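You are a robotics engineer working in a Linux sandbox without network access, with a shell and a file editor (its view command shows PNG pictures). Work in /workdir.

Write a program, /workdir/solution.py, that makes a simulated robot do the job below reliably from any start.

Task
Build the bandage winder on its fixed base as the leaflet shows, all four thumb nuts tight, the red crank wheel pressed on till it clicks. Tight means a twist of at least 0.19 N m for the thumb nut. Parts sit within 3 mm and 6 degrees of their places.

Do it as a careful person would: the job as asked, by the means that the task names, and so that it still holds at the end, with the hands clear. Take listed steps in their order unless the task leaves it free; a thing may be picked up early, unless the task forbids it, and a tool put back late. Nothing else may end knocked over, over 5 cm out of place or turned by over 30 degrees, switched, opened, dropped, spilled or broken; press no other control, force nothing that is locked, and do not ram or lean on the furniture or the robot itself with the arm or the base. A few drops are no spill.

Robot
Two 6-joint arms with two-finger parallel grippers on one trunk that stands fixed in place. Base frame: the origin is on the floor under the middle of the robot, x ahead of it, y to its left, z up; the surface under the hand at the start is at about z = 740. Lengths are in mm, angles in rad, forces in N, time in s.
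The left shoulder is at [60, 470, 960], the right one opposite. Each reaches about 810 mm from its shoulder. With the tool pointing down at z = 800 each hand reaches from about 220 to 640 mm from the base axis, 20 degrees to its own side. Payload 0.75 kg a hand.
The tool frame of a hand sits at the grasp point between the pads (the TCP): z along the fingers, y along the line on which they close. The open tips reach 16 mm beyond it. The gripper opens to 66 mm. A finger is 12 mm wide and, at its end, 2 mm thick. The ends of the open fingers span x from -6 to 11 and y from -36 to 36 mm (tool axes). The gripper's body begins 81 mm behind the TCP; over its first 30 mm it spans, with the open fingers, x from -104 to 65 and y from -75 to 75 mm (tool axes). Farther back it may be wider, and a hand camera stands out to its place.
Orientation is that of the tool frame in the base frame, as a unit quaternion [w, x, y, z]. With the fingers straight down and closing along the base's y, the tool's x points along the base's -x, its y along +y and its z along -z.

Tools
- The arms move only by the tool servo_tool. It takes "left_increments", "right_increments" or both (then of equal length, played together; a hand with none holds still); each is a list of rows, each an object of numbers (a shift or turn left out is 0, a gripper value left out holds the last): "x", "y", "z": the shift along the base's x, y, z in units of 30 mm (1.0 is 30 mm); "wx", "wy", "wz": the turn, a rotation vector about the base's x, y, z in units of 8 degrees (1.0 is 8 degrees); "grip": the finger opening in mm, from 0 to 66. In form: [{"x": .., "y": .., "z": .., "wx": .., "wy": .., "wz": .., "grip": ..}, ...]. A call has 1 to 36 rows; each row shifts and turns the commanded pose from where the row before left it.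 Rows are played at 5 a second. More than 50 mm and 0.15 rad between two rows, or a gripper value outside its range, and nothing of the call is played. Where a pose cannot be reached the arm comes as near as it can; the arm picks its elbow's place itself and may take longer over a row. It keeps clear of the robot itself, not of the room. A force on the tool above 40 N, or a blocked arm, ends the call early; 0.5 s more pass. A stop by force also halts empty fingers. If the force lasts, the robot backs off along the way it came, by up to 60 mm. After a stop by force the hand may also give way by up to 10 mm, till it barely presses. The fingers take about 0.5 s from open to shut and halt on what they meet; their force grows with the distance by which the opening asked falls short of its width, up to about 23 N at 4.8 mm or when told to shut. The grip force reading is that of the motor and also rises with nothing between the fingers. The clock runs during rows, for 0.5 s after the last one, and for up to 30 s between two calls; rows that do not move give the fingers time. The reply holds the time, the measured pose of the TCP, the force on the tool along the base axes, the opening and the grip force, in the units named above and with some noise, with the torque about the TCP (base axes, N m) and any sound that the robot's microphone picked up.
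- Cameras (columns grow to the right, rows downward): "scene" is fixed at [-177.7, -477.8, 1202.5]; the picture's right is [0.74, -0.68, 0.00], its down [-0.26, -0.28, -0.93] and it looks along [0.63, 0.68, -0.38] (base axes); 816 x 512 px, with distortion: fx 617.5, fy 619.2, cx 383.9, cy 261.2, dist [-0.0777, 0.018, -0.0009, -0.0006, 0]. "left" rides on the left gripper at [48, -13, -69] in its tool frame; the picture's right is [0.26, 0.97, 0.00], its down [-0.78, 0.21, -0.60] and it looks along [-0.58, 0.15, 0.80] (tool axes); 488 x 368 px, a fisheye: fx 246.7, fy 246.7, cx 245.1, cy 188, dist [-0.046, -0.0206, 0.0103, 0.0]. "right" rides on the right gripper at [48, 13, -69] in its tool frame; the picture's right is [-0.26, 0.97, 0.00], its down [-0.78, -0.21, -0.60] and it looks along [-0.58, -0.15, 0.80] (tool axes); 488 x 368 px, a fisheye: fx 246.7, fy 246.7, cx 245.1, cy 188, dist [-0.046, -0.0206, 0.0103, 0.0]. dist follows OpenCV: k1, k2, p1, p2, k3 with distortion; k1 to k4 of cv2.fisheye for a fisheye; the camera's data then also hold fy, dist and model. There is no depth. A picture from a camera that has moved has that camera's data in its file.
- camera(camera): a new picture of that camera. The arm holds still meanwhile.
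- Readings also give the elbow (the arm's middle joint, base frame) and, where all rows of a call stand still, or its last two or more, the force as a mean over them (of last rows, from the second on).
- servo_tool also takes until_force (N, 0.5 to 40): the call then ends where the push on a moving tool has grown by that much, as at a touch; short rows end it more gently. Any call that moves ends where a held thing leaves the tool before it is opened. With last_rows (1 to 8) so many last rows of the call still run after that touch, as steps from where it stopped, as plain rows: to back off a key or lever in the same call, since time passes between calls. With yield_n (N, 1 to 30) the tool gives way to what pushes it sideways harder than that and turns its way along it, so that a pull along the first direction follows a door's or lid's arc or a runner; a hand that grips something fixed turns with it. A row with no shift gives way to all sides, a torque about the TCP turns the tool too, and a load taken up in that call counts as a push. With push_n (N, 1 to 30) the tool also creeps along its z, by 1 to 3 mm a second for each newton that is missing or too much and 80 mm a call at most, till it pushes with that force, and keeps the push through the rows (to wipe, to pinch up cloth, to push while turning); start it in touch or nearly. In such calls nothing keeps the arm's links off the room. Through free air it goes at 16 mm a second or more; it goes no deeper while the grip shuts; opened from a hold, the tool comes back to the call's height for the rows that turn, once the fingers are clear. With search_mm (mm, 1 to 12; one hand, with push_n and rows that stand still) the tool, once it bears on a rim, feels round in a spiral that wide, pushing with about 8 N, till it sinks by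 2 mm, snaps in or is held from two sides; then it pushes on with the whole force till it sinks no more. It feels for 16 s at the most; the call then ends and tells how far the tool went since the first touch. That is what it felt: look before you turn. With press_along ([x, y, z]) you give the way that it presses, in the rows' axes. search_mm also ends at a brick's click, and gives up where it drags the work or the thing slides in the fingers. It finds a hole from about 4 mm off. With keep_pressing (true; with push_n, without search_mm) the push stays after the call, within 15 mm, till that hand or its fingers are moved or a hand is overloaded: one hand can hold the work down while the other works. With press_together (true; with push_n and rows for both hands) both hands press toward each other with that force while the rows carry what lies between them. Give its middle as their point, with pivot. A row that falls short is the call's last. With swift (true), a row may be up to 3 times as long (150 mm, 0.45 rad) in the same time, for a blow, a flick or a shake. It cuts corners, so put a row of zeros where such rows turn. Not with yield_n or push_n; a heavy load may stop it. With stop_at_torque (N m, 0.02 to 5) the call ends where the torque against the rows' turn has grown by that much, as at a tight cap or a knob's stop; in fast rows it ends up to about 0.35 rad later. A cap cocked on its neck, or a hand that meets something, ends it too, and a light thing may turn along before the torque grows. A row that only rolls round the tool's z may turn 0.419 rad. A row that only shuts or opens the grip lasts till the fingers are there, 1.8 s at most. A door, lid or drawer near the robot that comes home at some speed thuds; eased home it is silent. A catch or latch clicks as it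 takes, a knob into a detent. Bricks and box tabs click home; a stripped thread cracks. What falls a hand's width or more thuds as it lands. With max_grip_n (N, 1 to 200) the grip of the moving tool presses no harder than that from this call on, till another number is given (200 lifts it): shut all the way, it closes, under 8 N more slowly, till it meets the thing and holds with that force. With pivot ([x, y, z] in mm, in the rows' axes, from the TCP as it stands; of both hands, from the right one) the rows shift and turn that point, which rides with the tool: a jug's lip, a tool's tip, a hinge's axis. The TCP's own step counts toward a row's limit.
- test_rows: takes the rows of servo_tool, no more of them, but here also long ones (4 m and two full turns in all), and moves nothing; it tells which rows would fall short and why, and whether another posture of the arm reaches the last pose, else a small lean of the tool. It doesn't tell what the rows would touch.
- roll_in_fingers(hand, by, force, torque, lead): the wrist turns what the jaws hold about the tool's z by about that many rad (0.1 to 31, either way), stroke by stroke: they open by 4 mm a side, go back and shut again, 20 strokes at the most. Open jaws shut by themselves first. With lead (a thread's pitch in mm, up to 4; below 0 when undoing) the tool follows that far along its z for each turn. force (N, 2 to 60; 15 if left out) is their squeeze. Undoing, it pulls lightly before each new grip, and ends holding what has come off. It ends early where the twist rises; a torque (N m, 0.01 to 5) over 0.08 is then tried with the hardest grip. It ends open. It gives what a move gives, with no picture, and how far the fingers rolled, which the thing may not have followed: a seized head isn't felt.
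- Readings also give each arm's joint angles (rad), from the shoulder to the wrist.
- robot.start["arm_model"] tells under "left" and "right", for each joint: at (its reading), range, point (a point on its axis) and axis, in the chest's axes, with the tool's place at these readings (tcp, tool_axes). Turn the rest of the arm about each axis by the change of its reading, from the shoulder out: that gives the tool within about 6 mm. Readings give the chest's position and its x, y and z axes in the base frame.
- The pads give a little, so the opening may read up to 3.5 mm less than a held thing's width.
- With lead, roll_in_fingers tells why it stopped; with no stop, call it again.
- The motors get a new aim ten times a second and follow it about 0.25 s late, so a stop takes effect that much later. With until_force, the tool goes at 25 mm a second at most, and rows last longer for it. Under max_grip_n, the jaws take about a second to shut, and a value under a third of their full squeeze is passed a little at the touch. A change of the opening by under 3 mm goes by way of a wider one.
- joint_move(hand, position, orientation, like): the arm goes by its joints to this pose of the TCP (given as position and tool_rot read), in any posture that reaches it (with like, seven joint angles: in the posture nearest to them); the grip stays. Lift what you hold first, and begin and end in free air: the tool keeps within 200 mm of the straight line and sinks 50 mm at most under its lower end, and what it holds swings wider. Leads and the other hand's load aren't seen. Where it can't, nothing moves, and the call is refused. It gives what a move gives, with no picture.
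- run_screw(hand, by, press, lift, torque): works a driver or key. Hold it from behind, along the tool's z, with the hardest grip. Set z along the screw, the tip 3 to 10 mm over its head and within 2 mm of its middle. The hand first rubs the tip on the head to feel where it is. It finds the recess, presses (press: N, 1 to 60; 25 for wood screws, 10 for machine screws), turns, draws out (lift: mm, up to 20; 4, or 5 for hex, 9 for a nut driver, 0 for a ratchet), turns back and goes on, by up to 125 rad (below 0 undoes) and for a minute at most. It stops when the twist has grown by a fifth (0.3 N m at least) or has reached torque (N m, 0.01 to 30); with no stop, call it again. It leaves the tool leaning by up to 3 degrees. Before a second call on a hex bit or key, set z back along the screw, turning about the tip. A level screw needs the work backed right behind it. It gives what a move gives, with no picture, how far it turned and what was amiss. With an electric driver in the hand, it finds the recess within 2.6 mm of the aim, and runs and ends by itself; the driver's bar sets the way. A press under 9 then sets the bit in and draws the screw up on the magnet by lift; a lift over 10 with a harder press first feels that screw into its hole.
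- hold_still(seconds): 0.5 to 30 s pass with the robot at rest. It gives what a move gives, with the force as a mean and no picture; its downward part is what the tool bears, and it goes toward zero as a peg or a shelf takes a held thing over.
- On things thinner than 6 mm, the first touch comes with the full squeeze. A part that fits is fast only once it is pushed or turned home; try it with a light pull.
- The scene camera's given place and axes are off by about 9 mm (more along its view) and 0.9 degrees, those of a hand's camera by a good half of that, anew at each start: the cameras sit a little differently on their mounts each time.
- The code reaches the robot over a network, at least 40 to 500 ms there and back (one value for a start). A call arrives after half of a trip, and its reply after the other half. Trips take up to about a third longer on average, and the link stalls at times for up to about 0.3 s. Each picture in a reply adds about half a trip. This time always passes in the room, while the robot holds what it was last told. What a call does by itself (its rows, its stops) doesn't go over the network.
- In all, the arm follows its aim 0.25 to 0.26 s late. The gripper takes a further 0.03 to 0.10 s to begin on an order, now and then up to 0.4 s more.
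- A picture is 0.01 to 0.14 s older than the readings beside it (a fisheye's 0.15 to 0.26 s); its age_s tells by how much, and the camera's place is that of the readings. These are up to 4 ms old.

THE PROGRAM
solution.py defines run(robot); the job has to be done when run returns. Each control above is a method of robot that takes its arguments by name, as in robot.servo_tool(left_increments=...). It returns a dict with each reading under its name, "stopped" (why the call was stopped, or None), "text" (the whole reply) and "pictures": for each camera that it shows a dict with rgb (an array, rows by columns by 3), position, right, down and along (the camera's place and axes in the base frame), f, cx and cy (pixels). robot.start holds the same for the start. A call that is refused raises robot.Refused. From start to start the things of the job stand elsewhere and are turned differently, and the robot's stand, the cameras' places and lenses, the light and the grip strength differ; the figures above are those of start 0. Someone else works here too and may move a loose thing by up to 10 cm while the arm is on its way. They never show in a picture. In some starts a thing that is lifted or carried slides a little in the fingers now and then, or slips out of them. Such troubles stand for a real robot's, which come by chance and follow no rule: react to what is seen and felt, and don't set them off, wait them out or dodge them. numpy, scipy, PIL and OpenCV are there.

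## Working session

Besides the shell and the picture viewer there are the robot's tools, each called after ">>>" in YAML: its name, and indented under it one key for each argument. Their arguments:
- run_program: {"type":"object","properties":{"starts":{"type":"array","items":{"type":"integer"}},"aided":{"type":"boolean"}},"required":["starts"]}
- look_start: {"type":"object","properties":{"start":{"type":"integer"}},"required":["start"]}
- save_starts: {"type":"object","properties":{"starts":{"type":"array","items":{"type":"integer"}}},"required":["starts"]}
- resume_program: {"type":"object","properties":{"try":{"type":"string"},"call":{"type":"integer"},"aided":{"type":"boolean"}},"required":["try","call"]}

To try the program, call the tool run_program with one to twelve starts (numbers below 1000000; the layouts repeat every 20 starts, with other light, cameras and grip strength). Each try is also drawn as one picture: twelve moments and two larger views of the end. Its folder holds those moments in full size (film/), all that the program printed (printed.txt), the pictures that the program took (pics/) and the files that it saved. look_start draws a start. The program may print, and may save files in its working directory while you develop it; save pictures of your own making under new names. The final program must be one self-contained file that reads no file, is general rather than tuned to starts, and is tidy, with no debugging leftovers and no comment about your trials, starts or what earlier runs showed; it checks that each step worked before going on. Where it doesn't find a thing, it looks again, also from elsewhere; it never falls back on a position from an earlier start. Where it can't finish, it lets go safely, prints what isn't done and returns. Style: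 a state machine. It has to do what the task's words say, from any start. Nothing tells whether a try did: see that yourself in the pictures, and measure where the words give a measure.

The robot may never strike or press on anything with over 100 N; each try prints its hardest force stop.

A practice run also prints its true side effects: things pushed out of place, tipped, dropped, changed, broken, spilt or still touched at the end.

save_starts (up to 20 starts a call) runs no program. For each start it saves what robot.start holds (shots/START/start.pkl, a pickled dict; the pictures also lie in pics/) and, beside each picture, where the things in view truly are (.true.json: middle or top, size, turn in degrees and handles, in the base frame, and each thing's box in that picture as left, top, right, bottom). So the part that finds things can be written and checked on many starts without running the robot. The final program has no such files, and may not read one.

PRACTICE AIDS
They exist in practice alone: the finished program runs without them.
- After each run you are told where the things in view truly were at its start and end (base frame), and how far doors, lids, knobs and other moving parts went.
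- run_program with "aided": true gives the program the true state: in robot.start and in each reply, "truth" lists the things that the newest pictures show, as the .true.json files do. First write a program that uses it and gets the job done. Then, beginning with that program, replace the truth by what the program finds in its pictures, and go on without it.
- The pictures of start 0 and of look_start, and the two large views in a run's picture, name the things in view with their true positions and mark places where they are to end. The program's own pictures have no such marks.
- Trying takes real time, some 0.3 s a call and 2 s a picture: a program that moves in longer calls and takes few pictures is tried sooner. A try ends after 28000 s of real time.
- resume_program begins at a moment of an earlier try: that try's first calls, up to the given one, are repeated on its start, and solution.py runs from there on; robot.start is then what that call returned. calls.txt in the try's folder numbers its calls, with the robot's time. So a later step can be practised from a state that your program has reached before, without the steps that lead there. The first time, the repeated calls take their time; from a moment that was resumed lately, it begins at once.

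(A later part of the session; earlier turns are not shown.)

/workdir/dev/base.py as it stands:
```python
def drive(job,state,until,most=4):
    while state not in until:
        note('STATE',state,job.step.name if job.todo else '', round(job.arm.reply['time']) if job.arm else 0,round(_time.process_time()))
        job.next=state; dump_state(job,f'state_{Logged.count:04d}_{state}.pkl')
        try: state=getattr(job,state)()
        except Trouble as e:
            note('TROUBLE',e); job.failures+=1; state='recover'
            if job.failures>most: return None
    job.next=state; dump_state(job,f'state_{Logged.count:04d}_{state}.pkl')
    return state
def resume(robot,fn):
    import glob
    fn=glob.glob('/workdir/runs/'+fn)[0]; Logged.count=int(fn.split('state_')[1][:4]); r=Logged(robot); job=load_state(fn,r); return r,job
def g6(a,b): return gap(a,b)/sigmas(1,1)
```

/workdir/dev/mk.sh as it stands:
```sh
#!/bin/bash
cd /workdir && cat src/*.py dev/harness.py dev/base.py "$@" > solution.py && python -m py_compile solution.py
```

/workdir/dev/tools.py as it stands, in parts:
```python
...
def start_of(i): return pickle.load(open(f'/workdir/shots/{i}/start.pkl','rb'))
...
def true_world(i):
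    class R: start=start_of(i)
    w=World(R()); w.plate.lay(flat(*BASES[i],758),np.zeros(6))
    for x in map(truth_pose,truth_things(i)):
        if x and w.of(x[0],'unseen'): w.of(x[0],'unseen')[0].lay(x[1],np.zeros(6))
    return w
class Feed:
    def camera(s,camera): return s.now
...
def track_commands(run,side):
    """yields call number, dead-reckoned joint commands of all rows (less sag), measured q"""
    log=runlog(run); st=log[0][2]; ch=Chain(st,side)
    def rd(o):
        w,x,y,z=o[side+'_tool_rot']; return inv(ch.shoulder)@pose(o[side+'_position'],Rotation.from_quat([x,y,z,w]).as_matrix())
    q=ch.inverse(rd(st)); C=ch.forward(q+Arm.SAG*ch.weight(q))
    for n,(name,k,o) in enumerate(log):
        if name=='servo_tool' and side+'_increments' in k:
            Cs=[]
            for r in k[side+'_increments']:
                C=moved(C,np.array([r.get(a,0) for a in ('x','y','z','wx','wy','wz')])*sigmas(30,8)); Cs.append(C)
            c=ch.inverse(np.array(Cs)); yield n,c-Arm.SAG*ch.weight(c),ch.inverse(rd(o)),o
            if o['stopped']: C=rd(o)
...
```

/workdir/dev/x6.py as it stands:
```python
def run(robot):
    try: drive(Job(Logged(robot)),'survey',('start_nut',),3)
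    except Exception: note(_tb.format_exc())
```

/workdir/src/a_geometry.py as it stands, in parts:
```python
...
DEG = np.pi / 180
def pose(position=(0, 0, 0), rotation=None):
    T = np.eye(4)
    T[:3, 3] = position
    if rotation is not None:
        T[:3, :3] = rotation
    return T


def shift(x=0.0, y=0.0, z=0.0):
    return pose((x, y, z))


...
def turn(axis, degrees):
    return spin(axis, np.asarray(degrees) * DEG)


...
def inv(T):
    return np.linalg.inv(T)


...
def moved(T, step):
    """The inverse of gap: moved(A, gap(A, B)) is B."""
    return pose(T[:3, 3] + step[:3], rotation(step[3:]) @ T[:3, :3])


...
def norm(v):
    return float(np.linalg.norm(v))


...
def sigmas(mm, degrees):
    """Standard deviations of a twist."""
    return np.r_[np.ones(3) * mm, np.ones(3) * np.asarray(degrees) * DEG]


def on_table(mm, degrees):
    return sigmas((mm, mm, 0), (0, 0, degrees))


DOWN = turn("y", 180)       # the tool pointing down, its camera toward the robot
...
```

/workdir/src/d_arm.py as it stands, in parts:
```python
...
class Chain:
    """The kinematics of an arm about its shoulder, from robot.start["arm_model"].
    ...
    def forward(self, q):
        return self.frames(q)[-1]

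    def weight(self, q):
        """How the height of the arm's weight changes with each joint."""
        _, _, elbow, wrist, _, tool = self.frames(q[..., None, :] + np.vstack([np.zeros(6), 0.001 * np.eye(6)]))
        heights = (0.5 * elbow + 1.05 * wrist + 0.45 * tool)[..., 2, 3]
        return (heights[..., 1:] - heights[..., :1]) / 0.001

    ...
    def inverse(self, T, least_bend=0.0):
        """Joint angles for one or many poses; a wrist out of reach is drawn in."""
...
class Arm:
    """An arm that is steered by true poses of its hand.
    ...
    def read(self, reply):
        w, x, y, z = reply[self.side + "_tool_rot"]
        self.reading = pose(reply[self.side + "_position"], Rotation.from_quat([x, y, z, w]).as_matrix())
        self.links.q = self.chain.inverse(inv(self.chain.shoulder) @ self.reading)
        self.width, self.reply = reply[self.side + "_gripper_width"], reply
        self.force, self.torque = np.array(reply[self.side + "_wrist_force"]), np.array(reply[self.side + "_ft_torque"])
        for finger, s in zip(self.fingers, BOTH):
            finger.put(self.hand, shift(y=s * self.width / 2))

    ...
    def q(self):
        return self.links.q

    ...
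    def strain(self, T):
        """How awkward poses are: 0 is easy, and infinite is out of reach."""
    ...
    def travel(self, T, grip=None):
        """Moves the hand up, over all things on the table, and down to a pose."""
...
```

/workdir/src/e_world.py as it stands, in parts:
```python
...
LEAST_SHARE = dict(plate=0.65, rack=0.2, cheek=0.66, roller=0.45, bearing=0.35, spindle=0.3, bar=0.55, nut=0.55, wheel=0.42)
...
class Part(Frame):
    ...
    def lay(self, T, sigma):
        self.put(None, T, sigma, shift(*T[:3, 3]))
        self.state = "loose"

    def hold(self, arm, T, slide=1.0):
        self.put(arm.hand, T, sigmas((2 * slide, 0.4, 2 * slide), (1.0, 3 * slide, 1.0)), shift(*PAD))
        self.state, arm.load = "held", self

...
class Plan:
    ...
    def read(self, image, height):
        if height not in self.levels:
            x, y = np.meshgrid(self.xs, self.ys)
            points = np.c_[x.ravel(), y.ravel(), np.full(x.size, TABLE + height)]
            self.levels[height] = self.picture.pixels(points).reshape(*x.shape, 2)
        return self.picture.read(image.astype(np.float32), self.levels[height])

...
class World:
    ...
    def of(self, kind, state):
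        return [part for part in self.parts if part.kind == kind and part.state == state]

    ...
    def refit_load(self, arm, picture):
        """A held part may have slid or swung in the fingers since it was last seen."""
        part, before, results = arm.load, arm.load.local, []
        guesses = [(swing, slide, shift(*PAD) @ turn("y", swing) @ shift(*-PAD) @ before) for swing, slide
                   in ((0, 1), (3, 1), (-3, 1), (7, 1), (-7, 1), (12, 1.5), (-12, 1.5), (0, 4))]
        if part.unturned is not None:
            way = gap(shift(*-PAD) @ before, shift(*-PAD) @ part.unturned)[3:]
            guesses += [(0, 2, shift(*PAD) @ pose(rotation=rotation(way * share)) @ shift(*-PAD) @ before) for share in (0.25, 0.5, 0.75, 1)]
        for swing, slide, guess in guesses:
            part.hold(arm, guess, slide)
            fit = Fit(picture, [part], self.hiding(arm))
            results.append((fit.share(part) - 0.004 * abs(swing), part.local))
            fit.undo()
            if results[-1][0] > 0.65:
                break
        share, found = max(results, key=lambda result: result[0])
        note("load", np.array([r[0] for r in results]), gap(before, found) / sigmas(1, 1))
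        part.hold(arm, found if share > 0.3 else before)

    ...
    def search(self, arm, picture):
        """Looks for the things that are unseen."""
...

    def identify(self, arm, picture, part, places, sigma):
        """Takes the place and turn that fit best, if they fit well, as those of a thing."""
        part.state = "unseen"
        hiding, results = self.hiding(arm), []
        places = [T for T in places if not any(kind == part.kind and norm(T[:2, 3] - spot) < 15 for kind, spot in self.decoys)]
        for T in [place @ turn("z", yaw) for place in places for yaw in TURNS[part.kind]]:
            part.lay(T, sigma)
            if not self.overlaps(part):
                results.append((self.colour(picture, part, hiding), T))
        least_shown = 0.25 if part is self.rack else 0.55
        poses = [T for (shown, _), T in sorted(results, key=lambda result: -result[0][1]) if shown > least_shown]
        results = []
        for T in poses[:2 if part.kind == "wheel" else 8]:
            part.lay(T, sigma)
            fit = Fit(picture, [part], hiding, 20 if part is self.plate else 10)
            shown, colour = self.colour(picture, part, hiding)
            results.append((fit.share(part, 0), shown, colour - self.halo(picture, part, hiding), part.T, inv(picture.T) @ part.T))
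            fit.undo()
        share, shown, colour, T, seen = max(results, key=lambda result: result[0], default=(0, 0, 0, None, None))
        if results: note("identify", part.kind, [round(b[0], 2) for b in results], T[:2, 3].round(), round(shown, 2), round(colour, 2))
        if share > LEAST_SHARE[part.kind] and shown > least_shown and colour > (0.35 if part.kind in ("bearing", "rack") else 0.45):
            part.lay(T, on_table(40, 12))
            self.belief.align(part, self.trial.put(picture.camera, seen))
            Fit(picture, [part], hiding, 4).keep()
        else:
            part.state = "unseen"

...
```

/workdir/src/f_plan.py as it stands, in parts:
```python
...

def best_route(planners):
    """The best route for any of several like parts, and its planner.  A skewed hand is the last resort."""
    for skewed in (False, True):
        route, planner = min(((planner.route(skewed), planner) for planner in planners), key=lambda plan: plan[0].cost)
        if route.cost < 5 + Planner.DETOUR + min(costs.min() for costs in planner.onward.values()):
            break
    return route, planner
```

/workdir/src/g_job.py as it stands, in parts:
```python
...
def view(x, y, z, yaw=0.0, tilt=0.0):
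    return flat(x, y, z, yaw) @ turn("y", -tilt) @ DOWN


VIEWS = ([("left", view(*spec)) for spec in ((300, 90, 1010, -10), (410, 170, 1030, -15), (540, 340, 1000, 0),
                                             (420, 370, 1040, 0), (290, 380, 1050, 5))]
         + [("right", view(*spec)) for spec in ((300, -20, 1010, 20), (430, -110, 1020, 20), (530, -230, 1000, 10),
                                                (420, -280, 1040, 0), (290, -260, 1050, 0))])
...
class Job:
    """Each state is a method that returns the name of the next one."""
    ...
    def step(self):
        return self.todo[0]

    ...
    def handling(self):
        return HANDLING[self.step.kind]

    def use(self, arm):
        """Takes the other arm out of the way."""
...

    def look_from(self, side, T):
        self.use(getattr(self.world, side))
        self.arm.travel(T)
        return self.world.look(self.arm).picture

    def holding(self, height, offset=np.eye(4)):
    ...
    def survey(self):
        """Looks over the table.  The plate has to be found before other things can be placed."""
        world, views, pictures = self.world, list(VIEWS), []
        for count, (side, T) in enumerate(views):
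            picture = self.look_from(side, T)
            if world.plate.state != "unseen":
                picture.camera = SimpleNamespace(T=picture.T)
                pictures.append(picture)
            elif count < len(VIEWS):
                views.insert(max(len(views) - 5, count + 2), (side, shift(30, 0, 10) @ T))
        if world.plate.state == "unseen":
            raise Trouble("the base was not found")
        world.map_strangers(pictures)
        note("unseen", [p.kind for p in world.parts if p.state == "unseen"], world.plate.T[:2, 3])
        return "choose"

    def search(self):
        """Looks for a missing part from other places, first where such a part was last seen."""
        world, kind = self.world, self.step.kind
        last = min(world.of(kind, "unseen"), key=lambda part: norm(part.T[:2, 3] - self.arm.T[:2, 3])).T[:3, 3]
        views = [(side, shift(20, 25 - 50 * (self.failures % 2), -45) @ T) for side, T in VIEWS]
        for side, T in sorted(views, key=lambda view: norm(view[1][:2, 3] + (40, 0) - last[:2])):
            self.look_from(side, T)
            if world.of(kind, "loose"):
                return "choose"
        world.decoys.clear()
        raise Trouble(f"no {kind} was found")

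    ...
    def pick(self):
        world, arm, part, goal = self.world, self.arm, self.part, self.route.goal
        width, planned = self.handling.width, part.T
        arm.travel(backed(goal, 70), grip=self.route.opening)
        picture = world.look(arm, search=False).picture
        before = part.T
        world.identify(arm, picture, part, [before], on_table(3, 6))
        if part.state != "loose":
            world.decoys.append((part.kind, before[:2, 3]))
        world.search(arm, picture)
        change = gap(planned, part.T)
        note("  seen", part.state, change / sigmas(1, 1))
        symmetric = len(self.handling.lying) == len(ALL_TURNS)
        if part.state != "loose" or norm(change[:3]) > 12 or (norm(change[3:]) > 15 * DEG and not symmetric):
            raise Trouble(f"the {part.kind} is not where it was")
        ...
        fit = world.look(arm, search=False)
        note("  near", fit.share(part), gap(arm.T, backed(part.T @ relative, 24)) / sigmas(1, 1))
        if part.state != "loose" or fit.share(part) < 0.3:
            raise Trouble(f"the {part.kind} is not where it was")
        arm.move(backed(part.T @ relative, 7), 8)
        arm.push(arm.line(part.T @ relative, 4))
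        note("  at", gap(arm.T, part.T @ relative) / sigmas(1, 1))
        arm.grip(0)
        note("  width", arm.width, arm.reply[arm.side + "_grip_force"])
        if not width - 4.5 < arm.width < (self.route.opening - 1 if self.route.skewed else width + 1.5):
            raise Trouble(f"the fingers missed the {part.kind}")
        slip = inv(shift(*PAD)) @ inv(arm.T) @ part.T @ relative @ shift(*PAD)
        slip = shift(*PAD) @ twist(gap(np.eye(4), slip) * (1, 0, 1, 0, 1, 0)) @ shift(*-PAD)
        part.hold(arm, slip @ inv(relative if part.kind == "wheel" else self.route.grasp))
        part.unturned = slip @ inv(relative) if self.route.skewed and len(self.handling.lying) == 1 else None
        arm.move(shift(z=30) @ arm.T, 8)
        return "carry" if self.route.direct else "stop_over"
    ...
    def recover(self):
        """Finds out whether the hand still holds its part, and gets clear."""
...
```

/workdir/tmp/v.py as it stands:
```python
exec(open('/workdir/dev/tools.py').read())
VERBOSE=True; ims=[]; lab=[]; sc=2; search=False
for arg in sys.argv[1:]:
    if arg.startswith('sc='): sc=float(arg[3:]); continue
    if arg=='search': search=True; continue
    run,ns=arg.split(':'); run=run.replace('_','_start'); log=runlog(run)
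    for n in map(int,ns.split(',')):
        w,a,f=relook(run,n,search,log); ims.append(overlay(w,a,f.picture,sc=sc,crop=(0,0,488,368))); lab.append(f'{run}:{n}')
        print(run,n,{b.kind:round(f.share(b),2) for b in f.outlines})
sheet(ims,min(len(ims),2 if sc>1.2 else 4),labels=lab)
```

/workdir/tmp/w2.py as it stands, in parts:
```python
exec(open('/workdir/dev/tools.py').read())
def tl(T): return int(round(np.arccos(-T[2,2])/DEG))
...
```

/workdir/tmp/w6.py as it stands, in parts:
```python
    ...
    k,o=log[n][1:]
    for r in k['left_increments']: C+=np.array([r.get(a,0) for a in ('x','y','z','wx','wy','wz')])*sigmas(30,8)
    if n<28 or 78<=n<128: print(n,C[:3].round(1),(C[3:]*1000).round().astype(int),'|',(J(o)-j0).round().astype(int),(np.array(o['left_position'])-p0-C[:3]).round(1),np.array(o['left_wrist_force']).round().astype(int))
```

```bash
cd /workdir; for i in 0 1 11; do echo == $i; grep -v -e identify -e anchor runs/012_start$i/notes.txt | cut -c1-200 | tail -45; done
```

```text
== 0
[0] STATE survey left cheek 0 2
[22] unseen [] [444.14 168.25]
[22] STATE choose left cheek 61 22
[22] route left cheek 1.48 left True False [581.21 152.44 791.05] [ 0.03 -0.47 -0.88]
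[23] STATE pick left cheek 38 23
[25]   seen loose [-0.45  0.31  0.    0.    0.   -0.05]
[27]   near 0.85 [ 0.52 -0.13 -0.6  -0.18 -0.08 -0.26]
[29]   at [-3.29  1.06 -4.2   0.34  1.08 -0.07]
[30]   width 15.5 23.2
[31] STATE carry left cheek 86 26
[31] Traceback (most recent call last):
  File "solution.py", line 1665, in run
    try: drive(Job(Logged(robot)),'survey',('start_nut',),3)
         ~~~~~^^^^^^^^^^^^^^^^^^^^^^^^^^^^^^^^^^^^^^^^^^^^^^
  File "solution.py", line 1654, in drive
    try: state=getattr(job,state)()
               ~~~~~~~~~~~~~~~~~~^^
  File "solution.py", line 1541, in carry
    costs = self.planner.seating(arm, inv(self.part.local)[None])[1][0]
            ~~~~~~~~~~~~~~~~~~~~~~~~~~~~~~~~~~~~~~~~~~~~~~~~~~~~~^^^
IndexError: index 1 is out of bounds for axis 0 with size 1

== 1
[24] STATE recover left cheek 66 25
[27] STATE choose left cheek 71 26
[27] route left cheek 4.13 left False False [510.03 -24.57 794.1 ] [ 0.61 -0.21 -0.77]
[28] STATE pick left cheek 35 27
[30]   seen unseen [   0.07    0.44    0.     -0.     -0.   -179.98]
[30] TROUBLE the cheek is not where it was
[30] STATE recover left cheek 85 29
[33] STATE choose left cheek 91 30
[33] STATE search left cheek 91 30
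[59] TROUBLE no cheek was found
[59] STATE recover left cheek 168 41
[62] STATE choose left cheek 173 42
[62] STATE search left cheek 173 42
[65] STATE choose left cheek 181 43
[65] route left cheek 2.79 right False False [467.48 -96.78 794.  ] [ 0.  0. -1.]
[65] STATE pick left cheek 181 44
[67]   seen loose [-0.03  0.07  0.    0.    0.    0.08]
[69]   near 0.48 [ 0.16 -0.46 -0.47 -0.2  -0.03 -0.03]
[71]   at [ 1.49  1.02  1.43  0.24 -0.4  -0.14]
[72]   width 14.9 32.6
[73] STATE stop_over left cheek 197 46
[73] stopover 0.43 [320. -10. 740.] -90.0
[75] load [0.47 0.45 0.45 0.41 0.46 0.35 0.51 0.43] [ 0.15  0.52 -0.55 -0.68 -0.12  0.14]
[75]   look 0.48 0.0 14.9 
[77]   down [-1.4  -0.67 -0.76 -0.08  0.11  0.11]
[80] STATE choose left cheek 215 50
[80] route left cheek 0.29 left True False [321.38  -1.48 794.  ] [-0. -0. -1.]
[81] STATE pick left cheek 177 50
[83]   seen loose [ 0.03  0.2   0.    0.    0.   -0.1 ]
[85]   near 0.45 [ 0.74  1.39 -0.33 -0.12  0.19  0.12]
[87]   at [-0.64 -0.43 -0.3   0.04 -0.15 -0.15]
[88]   width 15.3 33.4
[89] STATE carry left cheek 240 52
[89] Traceback (most recent call last):
  File "solution.py", line 1665, in run
    try: drive(Job(Logged(robot)),'survey',('start_nut',),3)
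         ~~~~~^^^^^^^^^^^^^^^^^^^^^^^^^^^^^^^^^^^^^^^^^^^^^^
  File "solution.py", line 1654, in drive
    try: state=getattr(job,state)()
               ~~~~~~~~~~~~~~~~~~^^
  File "solution.py", line 1541, in carry
    costs = self.planner.seating(arm, inv(self.part.local)[None])[1][0]
            ~~~~~~~~~~~~~~~~~~~~~~~~~~~~~~~~~~~~~~~~~~~~~~~~~~~~~^^^
IndexError: index 1 is out of bounds for axis 0 with size 1

== 11
[28]   at [ 0.69 -0.64 -0.35  0.11  0.   -0.17]
[29]   width 15.3 20.0
[30] STATE stop_over left cheek 80 26
[30] stopover 0.43 [350. -10. 740.] 0.0
[32] load [0.24 0.46 0.26 0.29 0.25 0.34 0.48 0.28] [-0.33 -0.39 -0.56  0.47  0.32  0.31]
[32]   look 0.43 0.83 15.3 
[34]   down [-0.99 -1.01 -0.92 -0.38  0.06  0.  ]
[37] STATE choose left cheek 96 31
[37] route left cheek 0.29 left True False [334.15  -8.54 794.  ] [-0. -0. -1.]
[38] STATE pick left cheek 36 32
[41]   seen unseen [-21.95  -1.55   0.     0.     0.    -0.33]
[41] TROUBLE the cheek is not where it was
[41] STATE recover left cheek 114 34
[44] STATE choose left cheek 120 35
[44] route left cheek 4.88 left False False [493.27  -3.45 790.01] [ 0.57 -0.07 -0.82]
[44] STATE pick left cheek 120 36
[46]   seen loose [-0.32  0.17  0.    0.    0.    0.09]
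[48]   near 0.93 [-0.32  0.83 -1.56 -0.05  0.19  0.06]
[50]   at [ 0.57 -0.27  0.1   0.08 -0.1   0.03]
[51]   width 15.7 20.2
[52] STATE stop_over left cheek 136 38
[52] stopover 0.43 [350. 380. 740.] -90.0
[54] load [0.62 0.61 0.65 0.44 0.73] [-5.42 -0.25  1.42  0.21 -4.77  0.1 ]
[54]   look 0.72 0.3 15.7 
[56]   down [ 0.04 -0.69 -0.82 -0.3  -0.09  0.02]
[59] STATE choose left cheek 153 41
[59] route left cheek 0.29 left True False [350.55 387.94 794.  ] [-0. -0. -1.]
[59] STATE pick left cheek 153 41
[61]   seen loose [-0.04  0.35  0.    0.    0.   -0.04]
[63]   near 0.42 [ 0.88 -0.87  0.36 -0.   -0.09  0.26]
[65]   at [-0.09 -0.07 -0.19  0.03 -0.36 -0.22]
[66]   width 15.4 20.0
[67] STATE carry left cheek 172 45
[67] Traceback (most recent call last):
  File "solution.py", line 1665, in run
    try: drive(Job(Logged(robot)),'survey',('start_nut',),3)
         ~~~~~^^^^^^^^^^^^^^^^^^^^^^^^^^^^^^^^^^^^^^^^^^^^^^
  File "solution.py", line 1654, in drive
    try: state=getattr(job,state)()
               ~~~~~~~~~~~~~~~~~~^^
  File "solution.py", line 1541, in carry
    costs = self.planner.seating(arm, inv(self.part.local)[None])[1][0]
            ~~~~~~~~~~~~~~~~~~~~~~~~~~~~~~~~~~~~~~~~~~~~~~~~~~~~~^^^
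IndexError: index 1 is out of bounds for axis 0 with size 1
```

```bash
cd /workdir && grep -h -e "identify cheek" -e seen -e TROUBLE runs/012_start{1,11,8,14,19}/notes.txt | cut -c1-150; OMP_NUM_THREADS=1 python tmp/v.py sc=1.4 012_1:24,30 012_11:41,32
```

```text
[3] identify cheek [0.4, 0.37] [522. -30.] 1.0 0.8
[3] identify cheek [0.15, 0.15] [571. -99.] 0.97 0.47
[5] identify cheek [0.35, 0.37] [463. -92.] 0.72 0.72
[14] identify cheek [0.89, 0.72] [478. -97.] 1.0 0.8
[14] identify cheek [0.83, 0.66] [525. -30.] 1.0 0.82
[22] unseen [] [493.81 122.3 ]
[24] identify cheek [0.63, 0.44] [476. -96.] 0.98 0.88
[24]   seen unseen [   0.02    0.09    0.     -0.     -0.   -179.96]
[24] TROUBLE the cheek is not where it was
[27] identify cheek [0.23, 0.21] [ 572. -399.] 1.0 0.77
[30] identify cheek [0.65, 0.43] [528. -30.] 0.81 0.89
[30] identify cheek [0.2, 0.22] [545. -36.] 0.9 0.88
[30]   seen unseen [   0.07    0.44    0.     -0.     -0.   -179.98]
[30] TROUBLE the cheek is not where it was
[33] identify cheek [0.16, 0.1] [548. -37.] 0.88 0.9
[38] identify cheek [0.18, 0.07] [ 381. -101.] 0.93 0.38
[40] identify cheek [0.1, 0.06] [538. -92.] 0.95 0.61
[40] identify cheek [0.21, 0.15] [ 567. -403.] 1.0 0.69
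[49] identify cheek [0.12, 0.09] [445.  -2.] 0.9 0.47
[52] identify cheek [0.35] [453. -97.] 0.59 0.7
[59] TROUBLE no cheek was found
[65] identify cheek [0.65, 0.86] [477. -95.] 1.0 0.8
[67] identify cheek [0.81, 0.5] [476. -96.] 0.98 0.88
[67]   seen loose [-0.03  0.07  0.    0.    0.    0.08]
[83] identify cheek [0.72, 0.54] [321. -10.] 0.95 0.94
[83] identify cheek [0.28, 0.96] [525. -31.] 0.99 0.91
[83]   seen loose [ 0.03  0.2   0.    0.    0.   -0.1 ]
[3] identify cheek [0.22, 0.3] [551.  -4.] 1.0 0.61
[5] identify cheek [0.45, 0.33] [400. -84.] 1.0 0.68
[14] identify cheek [0.87, 0.68] [444. -90.] 1.0 0.75
[14] identify cheek [0.33, 0.26] [525.  -6.] 1.0 0.61
[16] identify cheek [0.91, 0.62] [569. -14.] 1.0 0.94
[22] unseen [] [486.16 123.48]
[24] identify cheek [0.67, 0.52] [442. -89.] 1.0 0.94
[24]   seen loose [0.18 0.13 0.   0.   0.   0.1 ]
[41] identify cheek [0.65, 0.34] [350.  -8.] 0.85 0.83
[41] identify cheek [0.26, 0.43] [327.  -9.] 0.98 0.79
[41]   seen unseen [-21.95  -1.55   0.     0.     0.    -0.33]
[41] TROUBLE the cheek is not where it was
[44] identify cheek [0.22, 0.34] [332.  -8.] 1.0 0.86
[46] identify cheek [0.92, 0.48] [565. -12.] 0.93 0.78
[46]   seen loose [-0.32  0.17  0.    0.    0.    0.09]
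[61] identify cheek [0.73, 0.53] [351. 380.] 0.98 0.87
[61]   seen loose [-0.04  0.35  0.    0.    0.   -0.04]
[3] identify cheek [0.24, 0.34] [572. -78.] 0.83 0.47
[5] identify cheek [0.93] [489. -91.] 0.49 0.88
[14] identify cheek [0.92, 0.64] [502. -90.] 1.0 0.87
[16] identify cheek [0.98, 0.68] [ 601. -166.] 1.0 0.95
[22] unseen [] [533.4  67.4]
[24] identify cheek [0.79, 0.33] [502. -91.] 0.88 0.97
[24]   seen loose [-0.04  0.04  0.    0.    0.   -0.05]
[40] identify cheek [0.9, 0.32] [288. -39.] 0.9 0.92
[40]   seen loose [-0.06 -0.01  0.    0.    0.   -0.01]
[3] identify cheek [0.51, 0.68] [487. -26.] 0.72 0.87
[5] identify cheek [0.29, 0.47] [ 445. -110.] 0.86 0.62
[14] identify cheek [0.9, 0.73] [ 496. -107.] 1.0 0.81
[22] unseen [] [493.45 117.19]
[25] identify cheek [0.73, 0.4] [ 492. -107.] 0.82 0.95
[25]   seen loose [-0.03  0.08  0.    0.    0.    0.04]
[41] identify cheek [0.89, 0.53] [291. -99.] 0.88 0.79
[41]   seen loose [-0.03  0.37  0.    0.    0.   -0.14]
[3] identify cheek [0.23, 0.34] [585. -38.] 0.94 0.64
[14] identify cheek [0.33, 0.27] [517. -73.] 1.0 0.73
[16] identify cheek [0.97, 0.65] [538. -66.] 1.0 0.92
[16] identify cheek [0.9, 0.56] [ 542. -159.] 1.0 0.82
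[22] unseen [] [439.93  69.68]
[25] identify cheek [0.7, 0.34] [ 540. -159.] 0.83 0.82
[25]   seen loose [-0.22 -0.15  0.    0.    0.    0.01]
[41] identify cheek [0.88, 0.35] [350. -69.] 0.84 0.77
[41]   seen loose [-0.82  0.31  0.    0.    0.   -0.12]
012_start1 24 {'plate': 0.61, 'cheek': 0.92, 'bar': 0.72, 'nut': 0.95}
012_start1 30 {'plate': 0.58, 'cheek': 0.7, 'bar': 0.65}
012_start11 41 {'plate': 0.48, 'cheek': 0.64, 'bearing': 0.69, 'bar': 0.59, 'nut': 0.82}
load [0.24 0.46 0.26 0.29 0.25 0.34 0.48 0.28] [-0.33 -0.39 -0.56  0.47  0.32  0.31]
012_start11 32 {'plate': 0.83, 'cheek': 0.9, 'bearing': 0.81, 'bar': 0.75, 'nut': 0.81}
```

View /workdir/tmp/a.png

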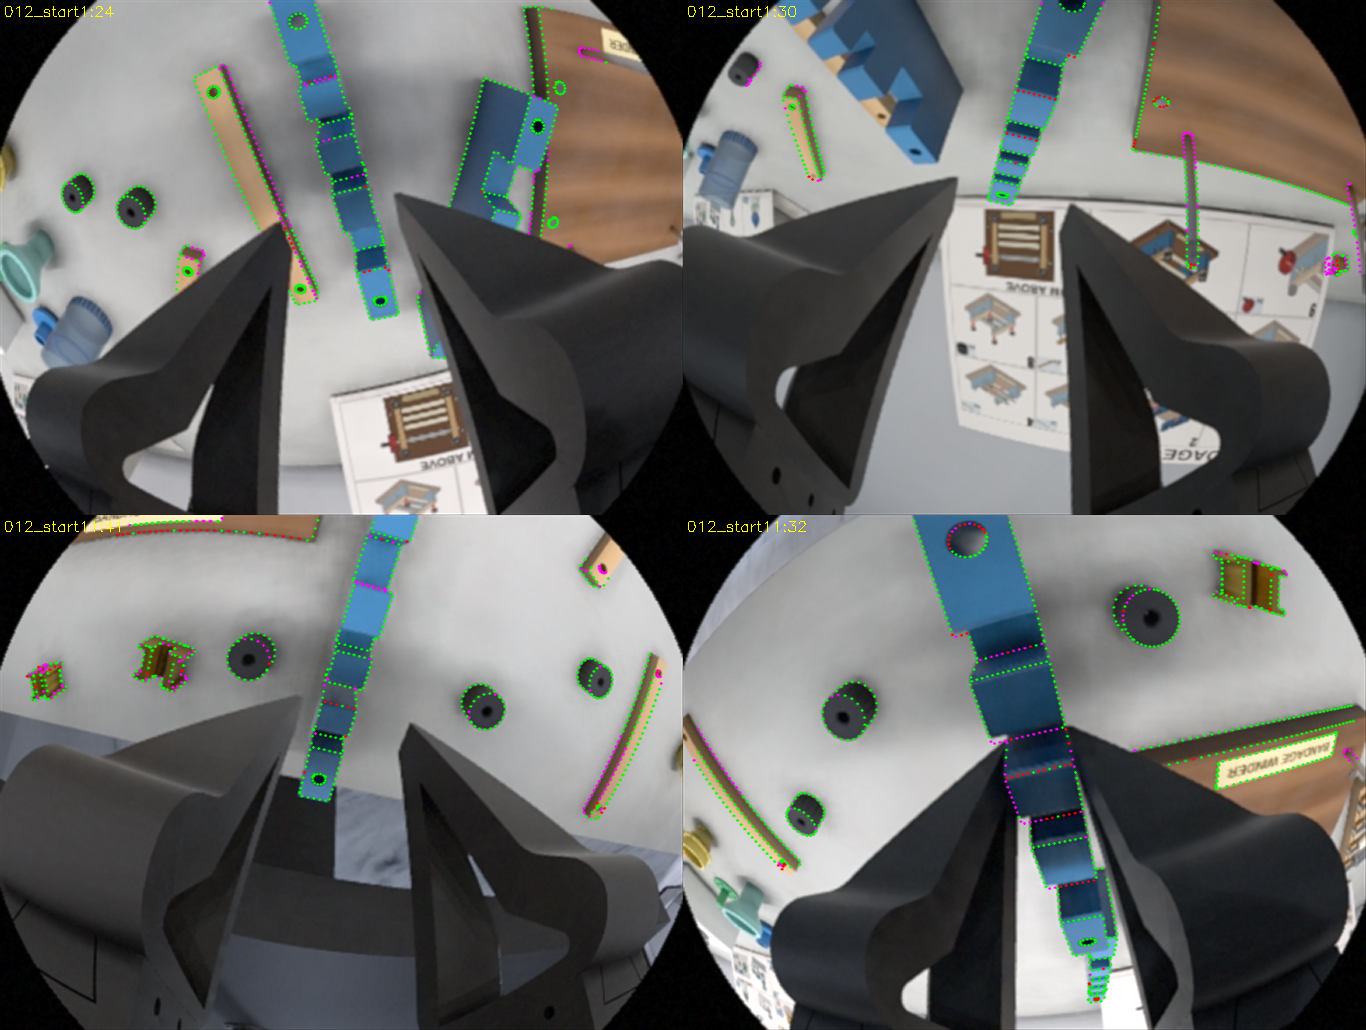

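```bash
cd /workdir && python - <<'EOF'
def sub(fn,a,b,n=1):
    s=open(fn).read(); assert a in s,(fn,a); open(fn,'w').write(s.replace(a,b,n))
g='src/g_job.py'; e='src/e_world.py'; f='src/f_plan.py'
sub(g,'[None])[1][0]','[None])[0]')
sub(g,'[before], on_table(3, 6))','[before], on_table(3, 6), 0.72)')
sub(e,'def identify(self, arm, picture, part, places, sigma):','def identify(self, arm, picture, part, places, sigma, strictness=1.0):')
sub(e,'if share > LEAST_SHARE[part.kind] and shown','if share > strictness * LEAST_SHARE[part.kind] and shown')
sub(e,'''in ((0, 1), (3, 1)''','''in ((0, 0.3), (0, 1), (3, 1)''')
sub(e,'''        part.hold(arm, found if share > 0.3 else before)''','''        part.hold(arm, found if share > 0.3 else before, 0.3)''')
sub(g,'''        views = [(side, shift(20, 25 - 50 * (self.failures % 2), -45) @ T) for side, T in VIEWS]
        for side, T in sorted(views, key=lambda view: norm(view[1][:2, 3] + (40, 0) - last[:2])):
            self.look_from(side, T)
''','''        views = [(getattr(world, side), shift(20, 25 - 50 * (self.failures % 2), -45) @ T) for side, T in VIEWS]
        views.sort(key=lambda view: norm(view[1][:2, 3] + (40, 0) - last[:2]))
        for arm, T in [vantage(world, last, 90 * self.failures + yaw) for yaw in (0, 180) if last.any()] + views:
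            self.look_from(arm, T)
''')
sub(g,'''    def look_from(self, side, T):
        self.use(getattr(self.world, side))
        self.arm.travel(T)
        return self.world.look(self.arm).picture
''','''    def look_from(self, arm, T):
        self.use(arm)
        arm.travel(T)
        return self.world.look(arm)
''')
sub(g,'''picture = self.look_from(side, T)''','''picture = self.look_from(getattr(world, side), T).picture''')
sub(f,'''def best_route(''','''def vantage(world, point, yaw):
    """An arm and a pose of its hand that has a point in view, if it can be from about that side."""
    yaws, tilts = (grid.ravel() for grid in np.meshgrid(np.arange(0, 360, 15), (-30, -15, 0, 15, 30)))
    poses = shift(*point) @ turn("z", yaws) @ turn("y", -tilts) @ DOWN @ shift(20, 0, -190)
    costs = np.array([arm.strain(poses) - np.cos((yaws - yaw) * DEG) + (tilts / 30) ** 2 for arm in world.arms])
    side, best = np.unravel_index(costs.argmin(), costs.shape)
    return world.arms[side], poses[best]


def best_route(''')
EOF
cat > tmp/mock.py <<'EOF'
exec(open('/workdir/dev/tools.py').read())
exec(open('/workdir/dev/base.py').read())
dump_state=lambda *a: None; VERBOSE=len(sys.argv)>2
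class Mock:
    def __init__(s,i):
        s.start=start_of(i); s.t=0; s.calls=0; s.w=dict(left=66,right=66); s.ch={k:Chain(s.start,k) for k in s.w}; s.C={}
        for k in s.w:
            w,x,y,z=s.start[k+'_tool_rot']; q=s.ch[k].inverse(inv(s.ch[k].shoulder)@pose(s.start[k+'_position'],Rotation.from_quat([x,y,z,w]).as_matrix()))
            s.C[k]=s.ch[k].forward(q+Arm.SAG*s.ch[k].weight(q))
        s.q={k:s.ch[k].inverse(s.C[k]) for k in s.w}
    def reply(s):
        o=dict(time=s.t,stopped=None,text='')
        for k in s.w:
            T=s.ch[k].shoulder@s.ch[k].forward(s.q[k]); x,y,z,w=Rotation.from_matrix(T[:3,:3]).as_quat()
            o.update({k+'_position':T[:3,3],k+'_tool_rot':[w,x,y,z],k+'_gripper_width':s.w[k],k+'_wrist_force':[0,0,0],k+'_ft_torque':[0,0,0],k+'_grip_force':20})
        return o
    def servo_tool(s,**k):
        side='left' if 'left_increments' in k else 'right'; s.calls+=1; s.t+=.8; ch=s.ch[side]
        for r in k[side+'_increments']:
            s.C[side]=moved(s.C[side],np.array([r.get(a,0) for a in ('x','y','z','wx','wy','wz')])*sigmas(30,8)); s.t+=.2
            c=ch.inverse(s.C[side]); c=c-Arm.SAG*ch.weight(c); s.q[side]=np.clip(s.q[side],c-Arm.BAND,c+Arm.BAND)
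            if 'grip' in r: s.w[side]=r['grip'] or job.handling.width-.5
        return s.reply()
i=int(sys.argv[1]); r=Mock(i); job=Job(r); w=job.world; tw=true_world(i)
for p,t in zip(w.parts,tw.parts):
    if t.state=='loose': p.lay(t.T,np.zeros(6))
looks=[0]
def look(self,arm,search=True): looks[0]+=1; return SimpleNamespace(share=lambda *a:1.0,picture=SimpleNamespace(T=arm.camera.T),outlines={})
World.look=look; World.identify=lambda *a:None; World.search=lambda *a:None; World.map_strangers=lambda *a:None
until=[s for s in ('start_nut','inspect') if not hasattr(Job,s)]+['done']
print(drive(job,'survey',until),len(job.todo),'time',r.t,'calls',r.calls,'looks',looks)
if job.todo:
  for p in w.of(job.step.kind,'loose'): p.state='unseen'
  try: job.search()
  except Trouble as e: print(e)
  print(job.recover())
EOF
OMP_NUM_THREADS=1 python tmp/mock.py 1 v | cut -c1-150 | tail -50
```

```text
  down [ 0.03  0.06 15.49  0.03  0.04 15.49]
  look 1.0 1.0 15.3 [ 0.03  0.06 15.49  0.03  0.04 15.49]
STATE push_home left clamp bar 456 17
  home [ 0.02  0.06 -3.03  0.02  0.04 -3.03]
  look 1.0 1.0 15.3 [ 0.02  0.06 -3.03  0.02  0.04 -3.03]
STATE release left clamp bar 458 18
  mounted 1.0 1.0 [0. 0. 0. 0. 0. 0.]
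STATE choose right clamp bar 462 18
route right clamp bar 3.61 right False False [ 585.41 -257.02  758.69] [ 0.15 -0.09 -0.98]
STATE pick right clamp bar 428 18
  seen loose [0. 0. 0. 0. 0. 0.]
  near 1.0 [ 0.08  0.03  0.1   0.01 -0.02  0.  ]
  at [ 0.11 -0.23  0.03 -0.01 -0.01 -0.04]
  width 15.3 20
STATE stop_over right clamp bar 485 18
stopover 1.17 [290. -40. 740.] 90.0
  look 1.0 1.0 15.3 
  down [ 0.03  0.02  3.03  0.01 -0.01 -0.02]
STATE choose right clamp bar 499 19
route right clamp bar 1.03 left True False [289.97 -33.03 757.6 ] [ 0.   -0.34 -0.94]
STATE pick right clamp bar 467 19
  seen loose [0. 0. 0. 0. 0. 0.]
  near 1.0 [ 0.01 -0.01  0.05 -0.01 -0.   -0.  ]
  at [-0.2  -0.1   0.02 -0.   -0.   -0.02]
  width 15.3 20
STATE carry right clamp bar 523 19
  seating 0.64
  look 1.0 1.0 15.3 [ 0.09  0.12 45.6   0.09  0.11 45.58]
STATE insert right clamp bar 537 19
  look 1.0 1.0 15.3 [ 0.13  0.16 31.51  0.13  0.12 31.51]
  down [ 0.14  0.19 15.48  0.14  0.09 15.49]
  look 1.0 1.0 15.3 [ 0.14  0.19 15.48  0.14  0.09 15.49]
STATE push_home right clamp bar 542 19
  home [ 0.15  0.16 -3.04  0.15  0.12 -3.03]
  look 1.0 1.0 15.3 [ 0.15  0.16 -3.04  0.15  0.12 -3.03]
STATE release right clamp bar 544 19
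  mounted 1.0 1.0 [0. 0. 0. 0. 0. 0.]
STATE choose far right nut 548 19
route far right nut 3.04 left True False [323.03 241.21 761.42] [-0.24 -0.51 -0.83]
STATE pick far right nut 548 27
  seen loose [0. 0. 0. 0. 0. 0.]
  near 1.0 [ 0.02  0.    0.04 -0.   -0.    0.  ]
  at [ 0.   -0.    0.01 -0.   -0.    0.  ]
  width 24.1 20
STATE carry far right nut 563 27
  seating 2.18
  look 1.0 1.0 24.1 [ 0.01  0.02 33.54]
start_nut 5 time 570.5999999999954 calls 193 looks [99]
no nut was found
stop_over
```

```bash
cd /workdir && grep -n "def vantage" -A3 src/f_plan.py | head; dev/mk.sh dev/x6.py
```

```text
177:def vantage(world, point, yaw):
178-    """An arm and a pose of its hand that has a point in view, if it can be from about that side."""
179-    yaws, tilts = (grid.ravel() for grid in np.meshgrid(np.arange(0, 360, 15), (-30, -15, 0, 15, 30)))
180-    poses = shift(*point) @ turn("z", yaws) @ turn("y", -tilts) @ DOWN @ shift(20, 0, -190)
```

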